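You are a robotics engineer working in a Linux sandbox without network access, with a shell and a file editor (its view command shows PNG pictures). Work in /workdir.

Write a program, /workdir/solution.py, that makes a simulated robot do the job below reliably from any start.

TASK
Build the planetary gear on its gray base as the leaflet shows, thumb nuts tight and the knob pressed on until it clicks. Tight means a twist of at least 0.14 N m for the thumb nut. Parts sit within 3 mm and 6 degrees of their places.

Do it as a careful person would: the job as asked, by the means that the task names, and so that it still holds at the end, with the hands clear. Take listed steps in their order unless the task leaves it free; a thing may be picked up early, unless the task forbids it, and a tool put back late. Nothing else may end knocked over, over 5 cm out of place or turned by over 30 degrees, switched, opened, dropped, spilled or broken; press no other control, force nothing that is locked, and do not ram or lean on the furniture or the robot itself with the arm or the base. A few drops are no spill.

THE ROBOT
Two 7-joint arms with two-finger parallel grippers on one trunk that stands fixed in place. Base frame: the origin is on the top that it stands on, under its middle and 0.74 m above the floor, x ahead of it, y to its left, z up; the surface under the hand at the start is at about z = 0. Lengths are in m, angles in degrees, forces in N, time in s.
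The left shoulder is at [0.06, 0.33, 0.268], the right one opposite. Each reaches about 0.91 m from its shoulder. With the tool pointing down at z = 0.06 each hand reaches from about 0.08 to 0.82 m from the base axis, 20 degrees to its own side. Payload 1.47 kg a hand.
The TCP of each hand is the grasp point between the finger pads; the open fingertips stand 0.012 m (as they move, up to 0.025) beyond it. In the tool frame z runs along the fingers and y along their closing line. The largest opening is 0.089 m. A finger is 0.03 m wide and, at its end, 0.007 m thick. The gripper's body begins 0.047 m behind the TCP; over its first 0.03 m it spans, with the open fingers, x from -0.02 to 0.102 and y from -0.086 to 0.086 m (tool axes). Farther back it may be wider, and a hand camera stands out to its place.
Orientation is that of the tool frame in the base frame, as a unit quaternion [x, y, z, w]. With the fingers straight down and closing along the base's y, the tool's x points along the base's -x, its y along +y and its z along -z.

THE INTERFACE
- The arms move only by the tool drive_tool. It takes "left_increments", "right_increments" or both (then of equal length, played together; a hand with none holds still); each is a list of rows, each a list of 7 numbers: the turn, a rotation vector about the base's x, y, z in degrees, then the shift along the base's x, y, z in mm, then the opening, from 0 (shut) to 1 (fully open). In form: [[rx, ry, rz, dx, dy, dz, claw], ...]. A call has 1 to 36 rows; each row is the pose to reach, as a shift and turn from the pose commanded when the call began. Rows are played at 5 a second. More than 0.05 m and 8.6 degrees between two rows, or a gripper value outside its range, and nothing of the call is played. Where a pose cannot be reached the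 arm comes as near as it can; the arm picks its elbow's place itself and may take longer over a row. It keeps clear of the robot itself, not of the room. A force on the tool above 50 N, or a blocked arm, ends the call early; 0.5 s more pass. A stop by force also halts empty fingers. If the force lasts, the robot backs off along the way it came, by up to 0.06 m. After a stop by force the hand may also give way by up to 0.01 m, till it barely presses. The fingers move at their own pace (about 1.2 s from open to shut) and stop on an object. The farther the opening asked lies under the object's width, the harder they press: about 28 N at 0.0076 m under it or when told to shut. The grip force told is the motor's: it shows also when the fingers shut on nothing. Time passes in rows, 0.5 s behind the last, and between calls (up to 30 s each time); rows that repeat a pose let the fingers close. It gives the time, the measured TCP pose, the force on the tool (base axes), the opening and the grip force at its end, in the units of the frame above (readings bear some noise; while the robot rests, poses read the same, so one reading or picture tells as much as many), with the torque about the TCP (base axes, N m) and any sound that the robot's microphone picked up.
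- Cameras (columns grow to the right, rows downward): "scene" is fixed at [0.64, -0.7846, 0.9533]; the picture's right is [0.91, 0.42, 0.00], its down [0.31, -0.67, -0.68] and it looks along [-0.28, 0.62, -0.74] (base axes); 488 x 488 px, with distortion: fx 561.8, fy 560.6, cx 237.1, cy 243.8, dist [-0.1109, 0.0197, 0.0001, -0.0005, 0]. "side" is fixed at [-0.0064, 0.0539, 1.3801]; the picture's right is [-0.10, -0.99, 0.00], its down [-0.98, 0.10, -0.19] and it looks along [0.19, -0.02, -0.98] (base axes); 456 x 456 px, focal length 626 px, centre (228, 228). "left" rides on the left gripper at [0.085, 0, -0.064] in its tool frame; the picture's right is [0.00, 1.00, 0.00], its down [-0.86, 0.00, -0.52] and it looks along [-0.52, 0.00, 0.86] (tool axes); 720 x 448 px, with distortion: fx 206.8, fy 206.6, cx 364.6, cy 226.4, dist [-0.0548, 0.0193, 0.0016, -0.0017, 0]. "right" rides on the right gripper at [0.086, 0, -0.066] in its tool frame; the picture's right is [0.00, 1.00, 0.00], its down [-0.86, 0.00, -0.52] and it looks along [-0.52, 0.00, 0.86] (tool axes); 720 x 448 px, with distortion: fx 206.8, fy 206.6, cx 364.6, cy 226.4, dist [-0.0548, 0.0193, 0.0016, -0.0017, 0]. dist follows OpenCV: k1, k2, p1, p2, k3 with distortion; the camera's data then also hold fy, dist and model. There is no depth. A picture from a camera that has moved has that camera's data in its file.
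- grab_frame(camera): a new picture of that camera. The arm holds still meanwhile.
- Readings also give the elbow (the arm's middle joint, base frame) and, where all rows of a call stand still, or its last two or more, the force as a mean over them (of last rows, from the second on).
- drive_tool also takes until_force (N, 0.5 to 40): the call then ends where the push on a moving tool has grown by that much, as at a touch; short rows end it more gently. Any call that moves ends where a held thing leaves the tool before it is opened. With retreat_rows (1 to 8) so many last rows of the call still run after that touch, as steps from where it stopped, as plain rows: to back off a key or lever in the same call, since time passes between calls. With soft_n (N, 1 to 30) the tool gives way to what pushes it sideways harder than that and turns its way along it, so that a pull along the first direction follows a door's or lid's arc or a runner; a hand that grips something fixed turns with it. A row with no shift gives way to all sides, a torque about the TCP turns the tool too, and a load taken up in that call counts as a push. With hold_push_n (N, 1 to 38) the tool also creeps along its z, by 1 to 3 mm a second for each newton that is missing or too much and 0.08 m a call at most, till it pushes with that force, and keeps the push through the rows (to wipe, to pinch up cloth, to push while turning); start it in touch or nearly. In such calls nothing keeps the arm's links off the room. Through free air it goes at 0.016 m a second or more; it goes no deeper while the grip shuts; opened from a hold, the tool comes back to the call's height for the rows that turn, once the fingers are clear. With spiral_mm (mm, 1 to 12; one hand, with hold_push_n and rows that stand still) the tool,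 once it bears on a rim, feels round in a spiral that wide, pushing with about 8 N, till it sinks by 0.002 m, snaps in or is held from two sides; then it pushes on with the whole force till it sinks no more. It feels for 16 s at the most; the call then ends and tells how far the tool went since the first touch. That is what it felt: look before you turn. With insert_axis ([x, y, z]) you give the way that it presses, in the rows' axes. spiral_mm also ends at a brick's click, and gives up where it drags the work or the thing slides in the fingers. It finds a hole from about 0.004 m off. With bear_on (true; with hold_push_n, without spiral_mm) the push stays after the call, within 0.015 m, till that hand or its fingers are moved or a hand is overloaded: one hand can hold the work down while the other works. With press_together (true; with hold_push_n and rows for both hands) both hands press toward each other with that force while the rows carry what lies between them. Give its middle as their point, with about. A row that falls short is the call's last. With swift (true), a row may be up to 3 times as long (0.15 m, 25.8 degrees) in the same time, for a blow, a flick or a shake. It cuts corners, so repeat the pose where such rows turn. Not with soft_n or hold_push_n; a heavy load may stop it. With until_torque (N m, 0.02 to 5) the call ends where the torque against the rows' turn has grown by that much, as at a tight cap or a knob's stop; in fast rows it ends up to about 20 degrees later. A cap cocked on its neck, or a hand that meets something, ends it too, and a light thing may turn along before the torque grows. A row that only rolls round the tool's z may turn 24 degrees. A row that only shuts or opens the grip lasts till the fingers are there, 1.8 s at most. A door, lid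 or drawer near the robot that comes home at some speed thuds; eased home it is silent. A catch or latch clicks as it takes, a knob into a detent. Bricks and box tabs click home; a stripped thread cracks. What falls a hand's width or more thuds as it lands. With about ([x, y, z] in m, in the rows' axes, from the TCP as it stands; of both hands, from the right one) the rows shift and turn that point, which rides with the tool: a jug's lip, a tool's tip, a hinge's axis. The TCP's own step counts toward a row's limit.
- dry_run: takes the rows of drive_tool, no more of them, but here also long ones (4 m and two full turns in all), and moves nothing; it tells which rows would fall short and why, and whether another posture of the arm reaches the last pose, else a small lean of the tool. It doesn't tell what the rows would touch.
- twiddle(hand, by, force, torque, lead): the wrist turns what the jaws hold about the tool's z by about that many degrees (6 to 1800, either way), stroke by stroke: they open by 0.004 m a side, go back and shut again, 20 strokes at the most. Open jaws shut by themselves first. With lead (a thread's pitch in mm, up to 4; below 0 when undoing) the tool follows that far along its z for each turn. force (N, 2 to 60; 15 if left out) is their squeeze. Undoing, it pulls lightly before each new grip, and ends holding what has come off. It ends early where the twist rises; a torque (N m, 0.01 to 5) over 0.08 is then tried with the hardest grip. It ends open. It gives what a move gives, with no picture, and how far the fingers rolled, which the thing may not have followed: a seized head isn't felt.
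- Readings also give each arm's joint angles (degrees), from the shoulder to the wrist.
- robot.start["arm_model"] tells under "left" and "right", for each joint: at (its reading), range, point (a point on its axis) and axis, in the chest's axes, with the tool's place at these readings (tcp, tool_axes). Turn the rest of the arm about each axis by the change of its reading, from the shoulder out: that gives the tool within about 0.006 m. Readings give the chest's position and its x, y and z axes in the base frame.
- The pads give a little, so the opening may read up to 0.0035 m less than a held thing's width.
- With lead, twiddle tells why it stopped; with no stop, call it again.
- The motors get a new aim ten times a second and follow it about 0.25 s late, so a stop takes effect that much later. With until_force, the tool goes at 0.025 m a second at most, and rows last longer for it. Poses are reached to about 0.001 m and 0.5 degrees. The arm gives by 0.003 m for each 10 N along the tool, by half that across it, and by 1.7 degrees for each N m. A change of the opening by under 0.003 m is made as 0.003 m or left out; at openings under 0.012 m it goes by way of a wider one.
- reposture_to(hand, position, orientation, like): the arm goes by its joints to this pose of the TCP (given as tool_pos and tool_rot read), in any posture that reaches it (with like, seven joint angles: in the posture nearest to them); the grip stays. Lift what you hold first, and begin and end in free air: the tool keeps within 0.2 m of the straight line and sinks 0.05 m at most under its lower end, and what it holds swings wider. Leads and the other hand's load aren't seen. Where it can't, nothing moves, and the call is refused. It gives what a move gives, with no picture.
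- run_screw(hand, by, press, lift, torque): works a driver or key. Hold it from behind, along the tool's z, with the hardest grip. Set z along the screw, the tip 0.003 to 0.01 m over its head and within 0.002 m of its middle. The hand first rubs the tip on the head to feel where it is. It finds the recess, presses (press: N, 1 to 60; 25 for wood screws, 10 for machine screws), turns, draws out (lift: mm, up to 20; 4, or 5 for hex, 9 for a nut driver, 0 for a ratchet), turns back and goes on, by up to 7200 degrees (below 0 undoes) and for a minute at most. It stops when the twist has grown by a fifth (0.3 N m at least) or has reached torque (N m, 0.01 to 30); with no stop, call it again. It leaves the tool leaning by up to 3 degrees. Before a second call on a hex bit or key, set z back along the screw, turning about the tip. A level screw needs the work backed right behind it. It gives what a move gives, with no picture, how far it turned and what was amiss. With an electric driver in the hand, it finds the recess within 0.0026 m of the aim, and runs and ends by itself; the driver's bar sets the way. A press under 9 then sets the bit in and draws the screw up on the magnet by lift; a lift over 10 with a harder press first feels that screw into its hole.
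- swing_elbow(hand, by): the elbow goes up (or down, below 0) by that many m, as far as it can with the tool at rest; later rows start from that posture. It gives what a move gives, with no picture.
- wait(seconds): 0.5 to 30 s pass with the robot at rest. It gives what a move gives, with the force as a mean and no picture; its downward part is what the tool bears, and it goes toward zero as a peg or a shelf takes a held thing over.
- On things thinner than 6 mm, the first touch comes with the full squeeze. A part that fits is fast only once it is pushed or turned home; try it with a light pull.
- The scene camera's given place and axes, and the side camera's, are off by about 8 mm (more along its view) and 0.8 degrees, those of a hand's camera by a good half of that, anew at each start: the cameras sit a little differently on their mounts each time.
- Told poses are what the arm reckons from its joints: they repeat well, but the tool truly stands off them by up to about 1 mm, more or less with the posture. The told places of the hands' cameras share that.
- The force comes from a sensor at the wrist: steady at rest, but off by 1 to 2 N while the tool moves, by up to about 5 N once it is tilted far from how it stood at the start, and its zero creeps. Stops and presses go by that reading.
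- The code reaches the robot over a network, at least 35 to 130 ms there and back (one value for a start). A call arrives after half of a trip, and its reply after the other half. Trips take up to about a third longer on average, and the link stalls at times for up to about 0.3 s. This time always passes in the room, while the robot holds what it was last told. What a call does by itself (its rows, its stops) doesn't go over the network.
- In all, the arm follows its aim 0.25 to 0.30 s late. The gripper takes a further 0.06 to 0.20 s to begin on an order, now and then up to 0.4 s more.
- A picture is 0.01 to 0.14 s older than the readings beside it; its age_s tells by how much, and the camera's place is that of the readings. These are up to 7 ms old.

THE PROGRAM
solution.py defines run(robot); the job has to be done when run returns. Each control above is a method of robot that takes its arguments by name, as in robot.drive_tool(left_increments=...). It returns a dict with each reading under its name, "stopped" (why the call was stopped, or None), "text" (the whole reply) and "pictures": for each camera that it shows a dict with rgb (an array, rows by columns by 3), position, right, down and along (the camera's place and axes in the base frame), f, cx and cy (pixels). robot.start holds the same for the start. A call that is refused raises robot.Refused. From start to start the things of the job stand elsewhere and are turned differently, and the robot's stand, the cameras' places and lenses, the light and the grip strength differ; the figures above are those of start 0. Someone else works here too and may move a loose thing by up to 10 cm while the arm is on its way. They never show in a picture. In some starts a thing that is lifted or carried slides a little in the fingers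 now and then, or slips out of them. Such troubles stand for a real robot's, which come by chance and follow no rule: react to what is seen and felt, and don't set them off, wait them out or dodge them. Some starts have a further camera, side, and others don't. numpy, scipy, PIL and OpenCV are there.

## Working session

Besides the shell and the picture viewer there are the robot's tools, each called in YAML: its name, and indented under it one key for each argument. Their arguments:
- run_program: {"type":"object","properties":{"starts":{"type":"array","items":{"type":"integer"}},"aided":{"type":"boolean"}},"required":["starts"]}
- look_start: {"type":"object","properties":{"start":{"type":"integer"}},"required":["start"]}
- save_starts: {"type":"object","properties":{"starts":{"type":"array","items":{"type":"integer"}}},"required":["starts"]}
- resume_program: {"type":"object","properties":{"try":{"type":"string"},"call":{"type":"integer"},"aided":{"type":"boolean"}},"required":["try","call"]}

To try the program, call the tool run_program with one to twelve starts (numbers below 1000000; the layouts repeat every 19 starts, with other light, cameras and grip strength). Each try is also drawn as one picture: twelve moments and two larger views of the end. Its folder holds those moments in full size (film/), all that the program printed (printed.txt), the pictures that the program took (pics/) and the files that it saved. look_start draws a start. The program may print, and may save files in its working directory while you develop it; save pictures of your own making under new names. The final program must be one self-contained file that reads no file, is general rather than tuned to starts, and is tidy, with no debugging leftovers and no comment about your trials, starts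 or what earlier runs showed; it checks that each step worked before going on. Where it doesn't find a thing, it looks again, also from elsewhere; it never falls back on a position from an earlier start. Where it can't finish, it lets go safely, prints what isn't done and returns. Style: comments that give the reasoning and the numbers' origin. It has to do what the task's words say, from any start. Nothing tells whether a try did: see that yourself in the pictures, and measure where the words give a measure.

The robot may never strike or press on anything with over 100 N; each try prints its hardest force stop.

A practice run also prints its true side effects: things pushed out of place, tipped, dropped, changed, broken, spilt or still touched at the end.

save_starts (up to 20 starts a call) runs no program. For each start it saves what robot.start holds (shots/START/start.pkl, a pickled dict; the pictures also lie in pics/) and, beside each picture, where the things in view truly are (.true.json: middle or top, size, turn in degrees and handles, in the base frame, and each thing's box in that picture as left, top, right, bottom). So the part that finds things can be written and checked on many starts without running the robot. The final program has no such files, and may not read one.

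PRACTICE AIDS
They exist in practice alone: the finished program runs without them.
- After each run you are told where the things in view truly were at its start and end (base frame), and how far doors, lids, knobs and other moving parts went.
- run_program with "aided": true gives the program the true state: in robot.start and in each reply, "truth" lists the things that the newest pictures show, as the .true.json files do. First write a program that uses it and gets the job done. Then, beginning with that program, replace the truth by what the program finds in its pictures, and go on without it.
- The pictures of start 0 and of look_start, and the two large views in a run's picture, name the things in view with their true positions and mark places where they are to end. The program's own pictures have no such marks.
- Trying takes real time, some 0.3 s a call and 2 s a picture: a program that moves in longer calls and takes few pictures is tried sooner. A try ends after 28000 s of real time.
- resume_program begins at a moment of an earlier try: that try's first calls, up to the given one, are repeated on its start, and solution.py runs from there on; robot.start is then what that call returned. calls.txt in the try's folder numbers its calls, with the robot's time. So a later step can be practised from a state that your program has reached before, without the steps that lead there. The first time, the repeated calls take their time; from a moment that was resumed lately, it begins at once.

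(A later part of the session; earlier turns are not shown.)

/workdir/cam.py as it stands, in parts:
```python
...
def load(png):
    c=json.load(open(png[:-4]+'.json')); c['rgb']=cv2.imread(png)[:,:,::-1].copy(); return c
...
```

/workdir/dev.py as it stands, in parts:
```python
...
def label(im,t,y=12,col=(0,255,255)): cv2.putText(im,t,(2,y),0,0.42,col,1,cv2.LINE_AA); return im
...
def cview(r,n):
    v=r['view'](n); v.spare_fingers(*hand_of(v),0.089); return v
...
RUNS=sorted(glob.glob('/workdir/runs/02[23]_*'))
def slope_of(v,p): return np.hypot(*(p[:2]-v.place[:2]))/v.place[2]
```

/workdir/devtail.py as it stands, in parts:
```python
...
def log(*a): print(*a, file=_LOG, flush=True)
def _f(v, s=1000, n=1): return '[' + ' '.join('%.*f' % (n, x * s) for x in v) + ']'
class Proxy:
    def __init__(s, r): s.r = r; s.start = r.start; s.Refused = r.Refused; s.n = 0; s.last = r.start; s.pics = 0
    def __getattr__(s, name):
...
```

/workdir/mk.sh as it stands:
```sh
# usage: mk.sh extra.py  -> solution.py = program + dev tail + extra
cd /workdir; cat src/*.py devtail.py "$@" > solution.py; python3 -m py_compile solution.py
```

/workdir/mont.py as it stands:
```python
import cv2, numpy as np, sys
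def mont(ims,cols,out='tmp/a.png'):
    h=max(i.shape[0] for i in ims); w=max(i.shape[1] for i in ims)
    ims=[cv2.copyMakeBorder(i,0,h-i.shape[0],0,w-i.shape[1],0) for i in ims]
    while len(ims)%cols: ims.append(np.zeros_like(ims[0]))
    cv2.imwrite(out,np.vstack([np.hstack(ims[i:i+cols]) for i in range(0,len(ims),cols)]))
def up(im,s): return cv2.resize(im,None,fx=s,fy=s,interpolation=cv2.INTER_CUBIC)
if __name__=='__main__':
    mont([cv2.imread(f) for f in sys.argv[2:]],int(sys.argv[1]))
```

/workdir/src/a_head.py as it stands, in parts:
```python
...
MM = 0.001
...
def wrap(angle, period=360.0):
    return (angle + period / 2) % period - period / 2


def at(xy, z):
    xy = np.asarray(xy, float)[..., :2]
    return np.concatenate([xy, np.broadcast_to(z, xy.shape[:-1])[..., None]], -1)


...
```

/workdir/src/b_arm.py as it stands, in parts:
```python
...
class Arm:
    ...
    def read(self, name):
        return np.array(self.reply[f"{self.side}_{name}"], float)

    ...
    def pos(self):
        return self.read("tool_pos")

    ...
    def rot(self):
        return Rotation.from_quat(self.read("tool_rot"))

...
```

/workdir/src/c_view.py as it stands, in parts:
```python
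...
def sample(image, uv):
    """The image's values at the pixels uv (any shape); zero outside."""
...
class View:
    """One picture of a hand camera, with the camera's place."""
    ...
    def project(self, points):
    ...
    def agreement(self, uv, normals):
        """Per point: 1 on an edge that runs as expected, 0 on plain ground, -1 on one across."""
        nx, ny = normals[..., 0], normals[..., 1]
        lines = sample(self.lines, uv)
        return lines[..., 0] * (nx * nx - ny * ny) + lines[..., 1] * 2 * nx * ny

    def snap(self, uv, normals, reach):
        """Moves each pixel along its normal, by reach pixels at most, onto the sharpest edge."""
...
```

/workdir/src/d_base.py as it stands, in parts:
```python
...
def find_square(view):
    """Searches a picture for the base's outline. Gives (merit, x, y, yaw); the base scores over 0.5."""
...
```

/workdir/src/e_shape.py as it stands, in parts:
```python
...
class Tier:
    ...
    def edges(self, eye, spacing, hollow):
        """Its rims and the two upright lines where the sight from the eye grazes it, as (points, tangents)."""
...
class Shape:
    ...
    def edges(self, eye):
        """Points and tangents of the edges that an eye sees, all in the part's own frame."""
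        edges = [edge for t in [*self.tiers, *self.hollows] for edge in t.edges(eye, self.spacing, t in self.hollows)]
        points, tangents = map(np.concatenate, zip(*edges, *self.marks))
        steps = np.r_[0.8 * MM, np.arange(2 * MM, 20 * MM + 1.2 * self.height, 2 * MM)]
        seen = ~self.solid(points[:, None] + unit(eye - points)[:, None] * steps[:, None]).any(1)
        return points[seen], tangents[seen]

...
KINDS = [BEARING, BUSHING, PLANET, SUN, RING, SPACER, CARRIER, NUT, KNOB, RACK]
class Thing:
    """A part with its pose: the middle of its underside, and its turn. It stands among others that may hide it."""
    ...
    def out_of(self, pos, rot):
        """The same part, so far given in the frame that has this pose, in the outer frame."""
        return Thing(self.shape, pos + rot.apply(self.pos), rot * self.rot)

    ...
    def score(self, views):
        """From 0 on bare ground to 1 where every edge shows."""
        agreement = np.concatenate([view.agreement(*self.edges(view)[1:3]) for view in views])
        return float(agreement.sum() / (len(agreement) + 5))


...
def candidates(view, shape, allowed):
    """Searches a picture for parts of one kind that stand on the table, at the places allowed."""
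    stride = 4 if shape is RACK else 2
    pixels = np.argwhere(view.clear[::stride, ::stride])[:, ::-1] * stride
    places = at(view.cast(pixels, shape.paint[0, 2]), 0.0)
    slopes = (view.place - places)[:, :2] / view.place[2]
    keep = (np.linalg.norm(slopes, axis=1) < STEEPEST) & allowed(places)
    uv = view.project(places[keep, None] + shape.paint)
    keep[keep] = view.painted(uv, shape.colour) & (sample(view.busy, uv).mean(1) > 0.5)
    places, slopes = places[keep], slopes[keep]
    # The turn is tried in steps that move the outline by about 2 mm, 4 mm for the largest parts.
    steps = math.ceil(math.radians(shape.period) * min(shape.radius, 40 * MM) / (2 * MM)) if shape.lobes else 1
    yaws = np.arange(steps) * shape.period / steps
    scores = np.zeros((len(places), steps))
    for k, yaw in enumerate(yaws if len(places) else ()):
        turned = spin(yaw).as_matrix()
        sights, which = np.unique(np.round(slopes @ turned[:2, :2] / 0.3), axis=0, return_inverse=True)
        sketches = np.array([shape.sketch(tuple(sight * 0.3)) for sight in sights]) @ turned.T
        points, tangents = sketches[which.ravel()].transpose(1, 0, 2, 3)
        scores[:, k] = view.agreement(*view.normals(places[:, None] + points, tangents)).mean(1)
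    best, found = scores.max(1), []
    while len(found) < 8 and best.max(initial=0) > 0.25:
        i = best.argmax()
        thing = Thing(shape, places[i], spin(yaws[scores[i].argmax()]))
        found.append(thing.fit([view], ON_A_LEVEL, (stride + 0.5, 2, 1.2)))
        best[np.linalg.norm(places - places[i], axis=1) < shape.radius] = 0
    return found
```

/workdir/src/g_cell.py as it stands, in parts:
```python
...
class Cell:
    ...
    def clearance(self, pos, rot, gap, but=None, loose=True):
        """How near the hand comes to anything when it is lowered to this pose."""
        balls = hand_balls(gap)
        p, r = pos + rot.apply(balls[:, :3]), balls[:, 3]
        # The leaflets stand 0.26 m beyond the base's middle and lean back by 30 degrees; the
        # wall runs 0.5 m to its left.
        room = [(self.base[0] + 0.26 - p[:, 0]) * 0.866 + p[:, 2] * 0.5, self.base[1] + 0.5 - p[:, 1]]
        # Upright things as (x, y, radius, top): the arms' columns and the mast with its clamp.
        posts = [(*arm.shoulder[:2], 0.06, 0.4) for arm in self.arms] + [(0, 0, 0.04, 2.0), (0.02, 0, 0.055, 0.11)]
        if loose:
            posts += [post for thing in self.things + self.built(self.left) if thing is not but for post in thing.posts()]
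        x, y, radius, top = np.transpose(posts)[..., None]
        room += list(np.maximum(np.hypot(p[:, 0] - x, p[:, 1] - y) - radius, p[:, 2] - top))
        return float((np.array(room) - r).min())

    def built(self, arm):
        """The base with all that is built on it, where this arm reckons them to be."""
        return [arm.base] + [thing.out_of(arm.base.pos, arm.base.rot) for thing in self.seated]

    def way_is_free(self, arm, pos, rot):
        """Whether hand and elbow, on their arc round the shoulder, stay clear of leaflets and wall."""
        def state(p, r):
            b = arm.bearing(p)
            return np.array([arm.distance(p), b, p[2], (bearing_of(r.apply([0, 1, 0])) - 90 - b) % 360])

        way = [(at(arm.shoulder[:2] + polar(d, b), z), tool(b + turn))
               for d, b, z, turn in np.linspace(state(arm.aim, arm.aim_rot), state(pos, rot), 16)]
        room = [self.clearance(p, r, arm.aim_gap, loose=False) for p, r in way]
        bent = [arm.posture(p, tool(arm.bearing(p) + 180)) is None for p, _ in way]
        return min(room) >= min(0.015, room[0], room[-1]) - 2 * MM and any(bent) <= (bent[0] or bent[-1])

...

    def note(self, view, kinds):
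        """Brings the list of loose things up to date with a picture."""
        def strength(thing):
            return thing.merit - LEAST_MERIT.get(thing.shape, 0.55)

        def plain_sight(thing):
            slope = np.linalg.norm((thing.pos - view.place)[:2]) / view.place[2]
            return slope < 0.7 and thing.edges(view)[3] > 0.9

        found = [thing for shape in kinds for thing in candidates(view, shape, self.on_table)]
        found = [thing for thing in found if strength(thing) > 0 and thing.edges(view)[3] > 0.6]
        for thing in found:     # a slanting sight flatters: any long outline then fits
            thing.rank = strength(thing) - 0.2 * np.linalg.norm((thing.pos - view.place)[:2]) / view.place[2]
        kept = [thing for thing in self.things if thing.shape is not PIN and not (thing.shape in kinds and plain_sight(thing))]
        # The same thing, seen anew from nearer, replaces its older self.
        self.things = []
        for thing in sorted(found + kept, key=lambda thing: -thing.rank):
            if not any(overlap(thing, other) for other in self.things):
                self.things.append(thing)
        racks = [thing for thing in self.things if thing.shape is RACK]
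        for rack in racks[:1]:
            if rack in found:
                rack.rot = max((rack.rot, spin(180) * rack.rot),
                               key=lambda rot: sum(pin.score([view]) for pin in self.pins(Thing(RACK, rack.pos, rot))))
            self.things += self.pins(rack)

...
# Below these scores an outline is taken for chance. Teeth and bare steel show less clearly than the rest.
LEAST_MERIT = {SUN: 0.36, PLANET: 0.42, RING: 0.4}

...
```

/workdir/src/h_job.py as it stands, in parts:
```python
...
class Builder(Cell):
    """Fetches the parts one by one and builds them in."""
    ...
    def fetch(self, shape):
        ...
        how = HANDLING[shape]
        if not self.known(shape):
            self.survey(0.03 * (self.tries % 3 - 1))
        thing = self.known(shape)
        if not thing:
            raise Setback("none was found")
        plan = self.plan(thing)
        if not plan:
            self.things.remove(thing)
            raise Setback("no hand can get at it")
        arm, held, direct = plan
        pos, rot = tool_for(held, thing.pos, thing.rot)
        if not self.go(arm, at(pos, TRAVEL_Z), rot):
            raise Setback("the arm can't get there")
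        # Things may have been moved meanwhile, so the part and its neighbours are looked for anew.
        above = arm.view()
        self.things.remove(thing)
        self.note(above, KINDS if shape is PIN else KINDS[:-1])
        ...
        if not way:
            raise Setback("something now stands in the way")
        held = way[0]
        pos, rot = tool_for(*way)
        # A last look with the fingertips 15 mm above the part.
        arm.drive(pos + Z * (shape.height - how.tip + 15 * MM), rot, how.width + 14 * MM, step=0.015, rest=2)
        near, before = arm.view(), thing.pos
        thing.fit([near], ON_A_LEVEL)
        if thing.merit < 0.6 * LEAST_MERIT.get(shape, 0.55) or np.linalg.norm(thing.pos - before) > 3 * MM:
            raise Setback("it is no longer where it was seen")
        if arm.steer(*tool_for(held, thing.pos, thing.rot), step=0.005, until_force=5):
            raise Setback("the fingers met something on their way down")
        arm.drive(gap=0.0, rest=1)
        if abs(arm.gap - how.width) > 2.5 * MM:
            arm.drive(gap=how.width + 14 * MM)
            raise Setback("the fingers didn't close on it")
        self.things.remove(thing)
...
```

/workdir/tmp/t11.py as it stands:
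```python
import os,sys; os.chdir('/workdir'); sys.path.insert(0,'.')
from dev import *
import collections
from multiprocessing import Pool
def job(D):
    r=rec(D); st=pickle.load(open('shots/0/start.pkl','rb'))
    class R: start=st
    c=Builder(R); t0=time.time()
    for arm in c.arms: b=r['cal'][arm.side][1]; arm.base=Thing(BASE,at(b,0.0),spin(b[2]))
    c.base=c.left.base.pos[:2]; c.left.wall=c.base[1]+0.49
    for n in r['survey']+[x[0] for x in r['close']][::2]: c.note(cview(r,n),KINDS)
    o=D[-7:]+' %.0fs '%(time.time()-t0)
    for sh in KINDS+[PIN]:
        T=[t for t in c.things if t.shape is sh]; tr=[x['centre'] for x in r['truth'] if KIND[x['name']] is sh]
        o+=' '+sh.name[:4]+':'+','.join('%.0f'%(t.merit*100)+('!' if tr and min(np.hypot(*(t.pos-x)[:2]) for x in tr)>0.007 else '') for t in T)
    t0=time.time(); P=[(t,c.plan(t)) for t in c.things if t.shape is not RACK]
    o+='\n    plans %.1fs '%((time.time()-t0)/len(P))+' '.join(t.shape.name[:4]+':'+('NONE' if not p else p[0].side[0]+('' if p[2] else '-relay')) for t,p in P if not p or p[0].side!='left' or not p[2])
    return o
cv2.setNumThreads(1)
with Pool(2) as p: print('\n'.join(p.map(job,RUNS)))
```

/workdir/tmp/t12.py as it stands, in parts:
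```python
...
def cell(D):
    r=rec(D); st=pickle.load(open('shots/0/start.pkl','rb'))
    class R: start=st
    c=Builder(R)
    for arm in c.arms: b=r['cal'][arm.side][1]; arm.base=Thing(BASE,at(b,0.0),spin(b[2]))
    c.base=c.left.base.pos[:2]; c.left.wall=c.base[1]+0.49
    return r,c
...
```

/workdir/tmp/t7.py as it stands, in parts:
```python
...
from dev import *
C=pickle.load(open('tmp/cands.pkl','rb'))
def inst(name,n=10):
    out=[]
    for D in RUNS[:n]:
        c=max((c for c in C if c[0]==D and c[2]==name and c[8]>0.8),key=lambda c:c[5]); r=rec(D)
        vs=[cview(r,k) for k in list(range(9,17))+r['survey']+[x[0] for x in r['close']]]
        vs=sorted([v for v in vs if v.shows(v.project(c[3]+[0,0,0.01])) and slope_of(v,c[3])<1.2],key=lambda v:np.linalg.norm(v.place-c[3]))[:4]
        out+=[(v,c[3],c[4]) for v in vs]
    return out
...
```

View /workdir/tmp/a.png

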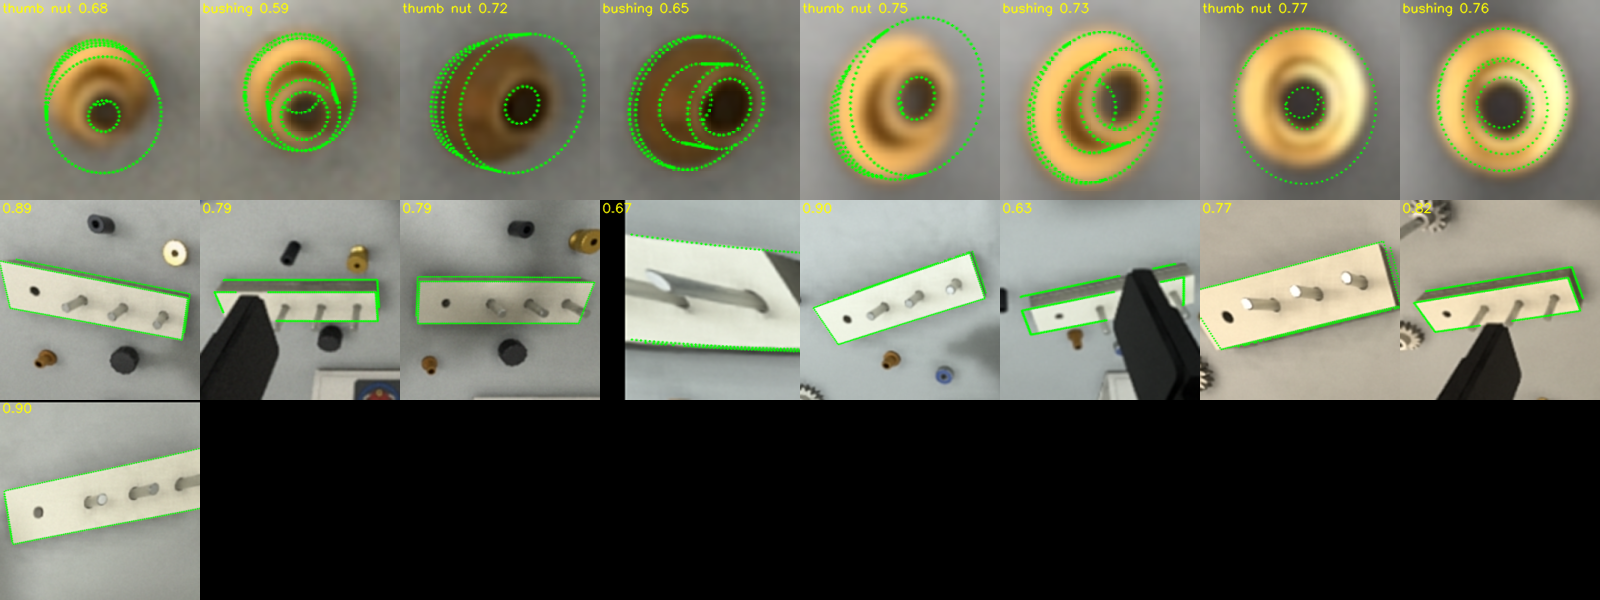

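```bash
cd /workdir; python3 - <<'EOF'
p='src/e_shape.py'; s=open(p).read()
s=s.replace('''        agreement = np.concatenate([view.agreement(*self.edges(view)[1:3]) for view in views])
        return float(agreement.sum() / (len(agreement) + 5))
''','''        total, count = 0.0, 5
        for view in views:
            _, uv, normals, _ = self.edges(view)
            if len(uv):
                edge, met = view.snap(uv, normals, 1.2)
                total += (met * np.exp(-((edge - uv) ** 2).sum(1)) * np.maximum(view.agreement(edge, normals), 0)).sum()
                count += len(uv)
        return float(total / count)
''')
s=s.replace("(stride + 0.5, 2, 1.2)))","(stride * 1.5, stride, 1.5, 1.2)))")
s=s.replace("axis=1) < shape.radius] = 0","axis=1) < min(shape.radius, 20 * MM)] = 0")
open(p,'w').write(s)
EOF
cat > tmp/t4.py <<'EOF'
import os,sys; os.chdir('/workdir'); sys.path.insert(0,'.'); sys.path.insert(0,'tmp')
from t12 import *
def job(D):
    r,c=cell(D); out=[]
    for n in r['survey']+[c[0] for c in r['close']]:
        v=cview(r,n)
        for sh in KINDS:
            out+=[(D,n,sh.name,t.pos,t.yaw,t.merit,slope_of(v,t.pos),v.place[2],t.edges(v)[3]) for t in candidates(v,sh,c.on_table)]
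    return out
cv2.setNumThreads(1)
with Pool(2) as p: res=p.map(job,RUNS)
pickle.dump(sum(res,[]),open('tmp/cands.pkl','wb'))
EOF
cat > tmp/t5.py <<'EOF'
import os,sys; os.chdir('/workdir'); sys.path.insert(0,'.')
from dev import *
import collections
C=[c for c in pickle.load(open('tmp/cands.pkl','rb')) if c[8]>0.6]; inst=[i[:3] for i in pickle.load(open('tmp/inst.pkl','rb'))]
for D in RUNS:   # nuts, knob, rack: the best-supported clusters
    for name,n in (('thumb nut',3),('knob',1),('rack',1)):
        L=[c for c in C if c[0]==D and c[2]==name and not any(i[0]==D and np.hypot(*(i[2]-c[3])[:2])<(0.02 if name!='rack' else 0) for i in inst)]
        for k in range(n):
            if L:
                b=max(L,key=lambda c:c[5]); inst.append((D,name,b[3])); L=[c for c in L if np.hypot(*(b[3]-c[3])[:2])>0.02]
for k in [s.name for s in KINDS]:
    T={0:[],1:[]}; on=collections.defaultdict(list); free=[]
    for D,n,name,p,y,m,sl,z,sh in C:
        if name!=k or (D.endswith('26') and k=='sun gear'): continue
        d,i=min(((np.hypot(*(i[2]-p)[:2]),i) for i in inst if i[0]==D),key=lambda x:x[0])
        if i[1]==k and d<0.007: T[int(z<0.22)].append(m)
        elif d<0.03 or (k=='rack' and any(i[0]==D and i[1]=='rack' and np.hypot(*(i[2]-p)[:2])<0.1 for i in inst)): on[i[1][:5]].append(m)
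        else: free.append(m)
    print(k,'far',np.round(np.percentile(T[0],[0,10,50]),2),'near',np.round(np.percentile(T[1],[0,10,50]),2),'| on',{a:round(max(b),2) for a,b in on.items() if max(b)>0.25},'| free',np.round(sorted(free)[::-1][:5],2))
EOF
export OMP_NUM_THREADS=1; python3 tmp/t4.py; python3 tmp/t5.py
```

```text
bearing far [0.44 0.48 0.54] near [0.48 0.52 0.69] | on {} | free [0.27 0.27 0.25 0.25 0.24]
bushing far [0.41 0.46 0.55] near [0.43 0.51 0.65] | on {'thumb': 0.42} | free [0.33 0.31 0.29 0.29 0.28]
planet gear far [0.16 0.39 0.49] near [0.36 0.4  0.49] | on {'thumb': 0.28, 'bushi': 0.27, 'beari': 0.36} | free [0.3  0.29 0.29 0.28 0.25]
sun gear far [0.3  0.41 0.49] near [0.3  0.39 0.47] | on {'plane': 0.3, 'beari': 0.39} | free [0.3  0.29 0.28 0.28 0.27]
ring gear far [0.44 0.45 0.49] near [0.51 0.53 0.59] | on {} | free []
spacer far [0.25 0.45 0.65] near [0.2  0.33 0.69] | on {'beari': 0.51, 'space': 0.47, 'plane': 0.5, 'knob': 0.31, 'sun g': 0.4, 'pin': 0.45, 'bushi': 0.3, 'thumb': 0.3} | free [0.45 0.42 0.41 0.4  0.4 ]
carrier far [0.27 0.57 0.63] near [0.5  0.52 0.58] | on {} | free [0.24 0.19 0.19 0.18 0.16]
thumb nut far [0.17 0.52 0.62] near [0.23 0.49 0.65] | on {'bushi': 0.61, 'thumb': 0.41} | free [0.33 0.33 0.32 0.32 0.31]
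knob far [0.54 0.57 0.64] near [0.38 0.64 0.72] | on {'sun g': 0.41, 'plane': 0.34, 'space': 0.28, 'beari': 0.38, 'knob': 0.35, 'bushi': 0.27, 'thumb': 0.33} | free [0.42 0.41 0.35 0.35 0.35]
rack far [0.66 0.7  0.78] near [0.47 0.58 0.7 ] | on {'pin': 0.71, 'plane': 0.39, 'rack': 0.73, 'thumb': 0.37, 'space': 0.39} | free [0.49 0.45 0.45 0.44 0.44]
```

```bash
cd /workdir; python3 - <<'EOF'
p='src/g_cell.py'; s=open(p).read()
a=s.index("    def note(self"); b=s.index("        # The same thing, seen anew")
s=s[:a]+'''    def note(self, view, kinds):
        """Brings the list of loose things up to date with a picture."""
        def slant(thing):
            return np.linalg.norm((thing.pos - view.place)[:2]) / view.place[2]

        old = [thing for thing in self.things if thing.shape in kinds and slant(thing) < STEEPEST]
        found = [thing for shape in kinds for thing in candidates(view, shape, self.on_table)]
        found += [Thing(thing.shape, thing.pos, thing.rot).fit([view], ON_A_LEVEL, (5, 3, 1.5, 1.2)) for thing in old]
        found = [thing for thing in found if thing.merit > LEAST_MERIT[thing.shape] and thing.edges(view)[3] > 0.6]
        for thing in found:     # the more slanting the sight, the less exact the place
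            thing.rank = thing.merit - LEAST_MERIT[thing.shape] - 0.2 * slant(thing)
        gone = [thing for thing in old if slant(thing) < 0.7 and thing.edges(view)[3] > 0.9]
        kept = [thing for thing in self.things if thing.shape is not PIN and thing not in gone]
'''+s[b:]
s=s.replace("        # The same thing, seen anew from nearer, replaces its older self.\n","        # Of all that claim one spot, the best seen is believed.\n")
s=s.replace("LEAST_MERIT = {SUN: 0.36, PLANET: 0.42, RING: 0.4}","LEAST_MERIT = {BEARING: 0.37, PIN: 0.2, BUSHING: 0.38, PLANET: 0.32, SUN: 0.32, RING: 0.33, SPACER: 0.5,\n               CARRIER: 0.38, NUT: 0.46, KNOB: 0.48, RACK: 0.55}")
s=s.replace('''        # The leaflets stand 0.26 m beyond the base's middle and lean back by 30 degrees; the
        # wall runs 0.5 m to its left.
        room = [(self.base[0] + 0.26 - p[:, 0]) * 0.866 + p[:, 2] * 0.5, self.base[1] + 0.5 - p[:, 1]]
''','''        # Seen from the base's middle, the leaflets stand 0.26 m ahead and lean back by 30 degrees.
        # This kit's is 0.43 m wide, the other kit's begins 0.52 m to the right; the wall runs 0.5 m to the left.
        ahead, left = (p[:, :2] - self.base).T
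        beside = np.minimum(np.abs(left) - 0.215, left + 0.52)
        room = [np.maximum((0.26 - ahead) * 0.866 + p[:, 2] * 0.5, beside), 0.5 - left]
''')
open(p,'w').write(s)
p='src/h_job.py'; s=open(p).read()
s=s.replace("0.6 * LEAST_MERIT.get(shape, 0.55)","0.6 * LEAST_MERIT[shape]")
s=s.replace("        self.things.remove(thing)\n        self.note(above, KINDS if shape is PIN else KINDS[:-1])","        self.note(above, KINDS)")
open(p,'w').write(s)
EOF
cat > tmp/t14.py <<'EOF'
import os,sys; os.chdir('/workdir'); sys.path.insert(0,'.')
from dev import *
ims=[]; BY=[0.08,0.08,0.28,0.18,0.13,0.28,0.03,0.18,0.08,0.38]
for s in range(19):
    st=pickle.load(open('shots/%d/start.pkl'%s,'rb'))
    b=max(find_square(View(st['pictures'][k],np.zeros(6))) for k in ('left','right'))
    v=View(st['pictures']['scene'],np.zeros(6))
    if b[0]<0.8: continue
    g=np.mgrid[0.15:0.42:0.002,-0.7:0.3:0.002].transpose(1,2,0)
    v=View(st['pictures'].get('side',st['pictures']['scene']),np.zeros(6))
    o=sample(v.rgb,v.project(at(g+b[1:3],0.0)))[...,::-1].astype(np.uint8).copy()
    for y0,y1 in ((-0.215,0.215),(-0.7,-0.52)): cv2.line(o,(int((y0+.7)*500),55),(int((y1+.7)*500),55),(0,255,0))
    ims.append(label(o,'%d %s'%(s,'side' in st['pictures'])))
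mont(ims,3)
EOF
export OMP_NUM_THREADS=1; python3 tmp/t11.py; python3 tmp/t14.py
```

```text
_start2 15s  bear:46 bush:72,50,43 plan:59,60,45 sun :45 ring:55 spac:78,65,52 carr:70 thum:67,59,59 knob:61 rack:74 pin:0,0,0
    plans 0.0s plan:l-relay
_start4 14s  bear:80 bush:67,55,48 plan:62,54,42 sun :49 ring:61 spac:77,66,61 carr:60 thum:66,66,59 knob:61 rack:64 pin:0,0,0
    plans 0.0s plan:r spac:r
_start6 13s  bear:72 bush:78,67,73 plan:59,58,56 sun :62 ring:66 spac:66,73,71 carr:66 thum:71,64,65 knob:70 rack:72 pin:0,0,0
    plans 0.0s plan:r sun :l-relay plan:r bush:r thum:r knob:r
_start9 15s  bear:53 bush:81,56,49 plan:58,58,53 sun :45 ring:58 spac:77,68,65 carr:62 thum:64,66,68 knob:69 rack:86 pin:0,0,0
    plans 0.0s plan:r-relay thum:r-relay plan:r-relay
start20 14s  bear:75 bush:74,73,54 plan:63,61,49 sun :57 ring:58 spac:78,66,61 carr:67 thum:65,58,62 knob:78 rack:78 pin:0,0,0
    plans 0.0s bush:r bush:r
start22 16s  bear:58 bush:67,53,54 plan:58,53,45 sun :54 ring:54 spac:79,58,60 carr:59 thum:70,70,65 knob:74 rack:87 pin:0,0,0
    plans 0.0s thum:r plan:l-relay
start24 15s  bear:76 bush:65,55,52 plan:60,53,53 sun :34 ring:49 spac:80,65,69 carr:59 thum:70,64,68 knob:63 rack:90 pin:0,0,0
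    plans 0.0s bear:l-relay spac:r-relay
start25 14s  bear:66 bush:79,68,72 plan:64,58,55 sun :60 ring:59 spac:85,70,77 carr:70 thum:69,61,65 knob:72 rack:77 pin:0,0,0
    plans 0.0s plan:r plan:r sun :l-relay bush:r thum:r knob:r
start26 15s  bear:55 bush:56,53,58 plan:57,50,53 sun :53 ring:61 spac:79,72,78 carr:64 thum:70,66,56 knob:73 rack:86 pin:0,0,0
    plans 0.0s bush:r bear:r
start27 13s  bear:81 bush:73,72,53 plan:62,64,42 sun :51 ring:61 spac:78,65,73 carr:63 thum:70,68,57 knob:69 rack:86 pin:0,0,0
    plans 0.0s bear:r bush:l-relay plan:l-relay plan:r
start30 15s  bear:46 bush:66,48,43 plan:52,53,51 sun :45 ring:57 spac:75,61,55 carr:63 thum:70,64,62 knob:65 rack:85 pin:0,0,0
    plans 0.0s 
start37 14s  bear:57 bush:67,68,55 plan:55,55,41 sun :51 ring:60 spac:78,73,66 carr:59 thum:69,69,65 knob:72 rack:88 pin:0,0,0
    plans 0.0s 
```

View /workdir/tmp/a.png

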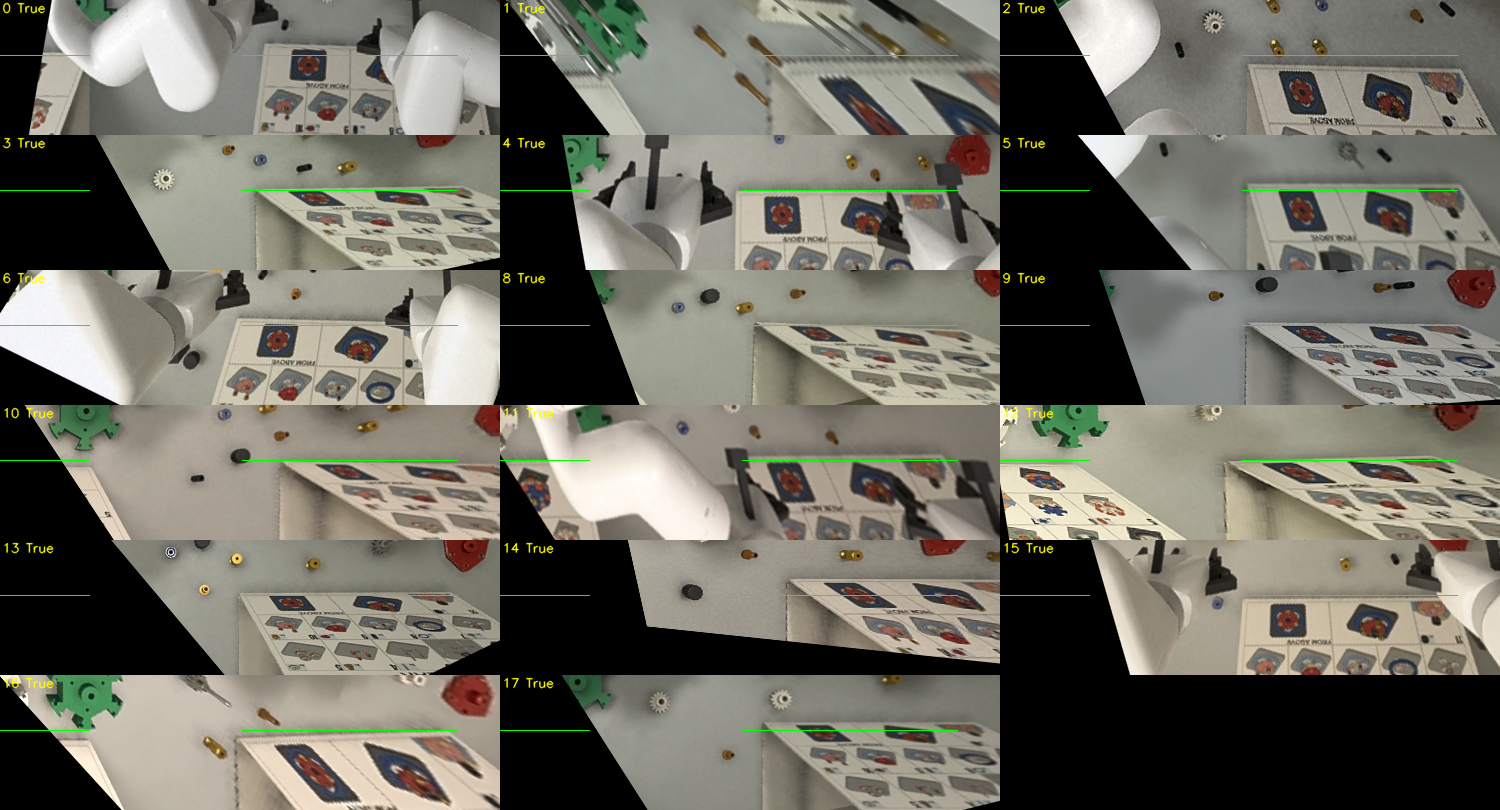

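```bash
cd /workdir; python3 - <<'EOF'
p='src/g_cell.py'; s=open(p).read()
s=s.replace('''        room = [np.maximum((0.26 - ahead) * 0.866 + p[:, 2] * 0.5, beside), 0.5 - left]
''','''        leaflets = np.maximum((0.26 - ahead) * 0.866 + p[:, 2] * 0.5, beside) - r
        room = [0.5 - left]
''')
s=s.replace('''        return float((np.array(room) - r).min())
''','''        # The leaflets' place is known to 40 mm only, so the distance from them counts for a sixth.
        return float(min((np.array(room) - r).min(), leaflets.min() / 6))
''')
s=s.replace("min(0.015, room[0], room[-1]) - 2 * MM","min(7 * MM, room[0], room[-1]) - MM")
open(p,'w').write(s)
EOF
cat > tmp/devrun.py <<'EOF'
import builtins, traceback
def print(*a): log('##', *a); _P.append(' '.join(map(str, a)))
_P = []
_TN = {'bearing':'ball bearing','pin':'planet pin','bushing':'flanged bushing','planet gear':'planet gear','spacer':'tall spacer','sun gear':'sun gear','ring gear':'ring gear','carrier':'carrier plate','thumb nut':'thumb nut','knob':'hand knob'}
def _true(robot, thing):
    c = thing.pos + thing.rot.apply([0, 0, thing.shape.height / 2])
    T = [t for t in (robot.truth or []) if t['name'] == _TN[thing.shape.name]]
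    if not T: return ''
    t = min(T, key=lambda t: np.linalg.norm(t['centre'] - c))
    return np.array(t['centre']) - c, t['yaw'], t['tilt']
_inspect = Builder.inspect
def _insp(self, arm, held, when, *a):
    seen = _inspect(self, arm, held, when, *a); tr = _true(self.robot, held.out_of(arm.pos, arm.rot))
    mid = lambda t: t.pos + t.rot.apply([0, 0, t.shape.height / 2])
    log('#H', held.shape.name[:4], when, 'held', _f(held.pos), 'dbot', _f(seen.pos - held.pos), 'dmid', _f(mid(seen) - mid(held)), 'drot', _f((seen.rot * held.rot.inv()).as_rotvec(degrees=True), 1), 'm%.2f' % seen.merit,
        tr and 'TRUE %s yaw %.0f tilt %.0f' % (_f(arm.rot.inv().apply(tr[0])), wrap(tr[1] - held.out_of(arm.pos, arm.rot).yaw, held.shape.period), tr[2]))
    return seen
Builder.inspect = _insp
_check = Builder.check
def _chk(self, arm, shape, xy, *a):
    seen = _check(self, arm, shape, xy, *a); tr = _true(self.robot, self.built(arm)[-1])
    log('#C', shape.name[:4], 'dz %.1f' % ((seen.pos[2] - HANDLING[shape].seat) * 1000), 'yaw %.1f' % wrap(seen.yaw, shape.period), 'm%.2f' % seen.merit, tr and 'TRUE %s %.0f tilt %.0f' % (_f(tr[0]), wrap(tr[1], shape.period), tr[2]))
    return seen
Builder.check = _chk
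_fetch = Builder.fetch
def _ftc(self, shape, *a):
    log('#F', shape.name, ' '.join('%s%s%.0f' % (t.shape.name[:3], _f(t.pos[:2], 1000, 0), t.merit * 100) for t in self.things if t.shape is shape or not self.seated))
    return _fetch(self, shape, *a)
Builder.fetch = _ftc
_run = run
def run(robot):
    try: _run(Proxy(robot))
    except Exception: log(traceback.format_exc()); _P.append(traceback.format_exc()[-600:])
    builtins.print('\n'.join(_P[-12:]))
EOF
sed -i 's/s.pics = 0$/s.pics = 0; s.truth = None/' devtail.py; sh mk.sh tmp/devrun.py
```

```text
(no output)
```

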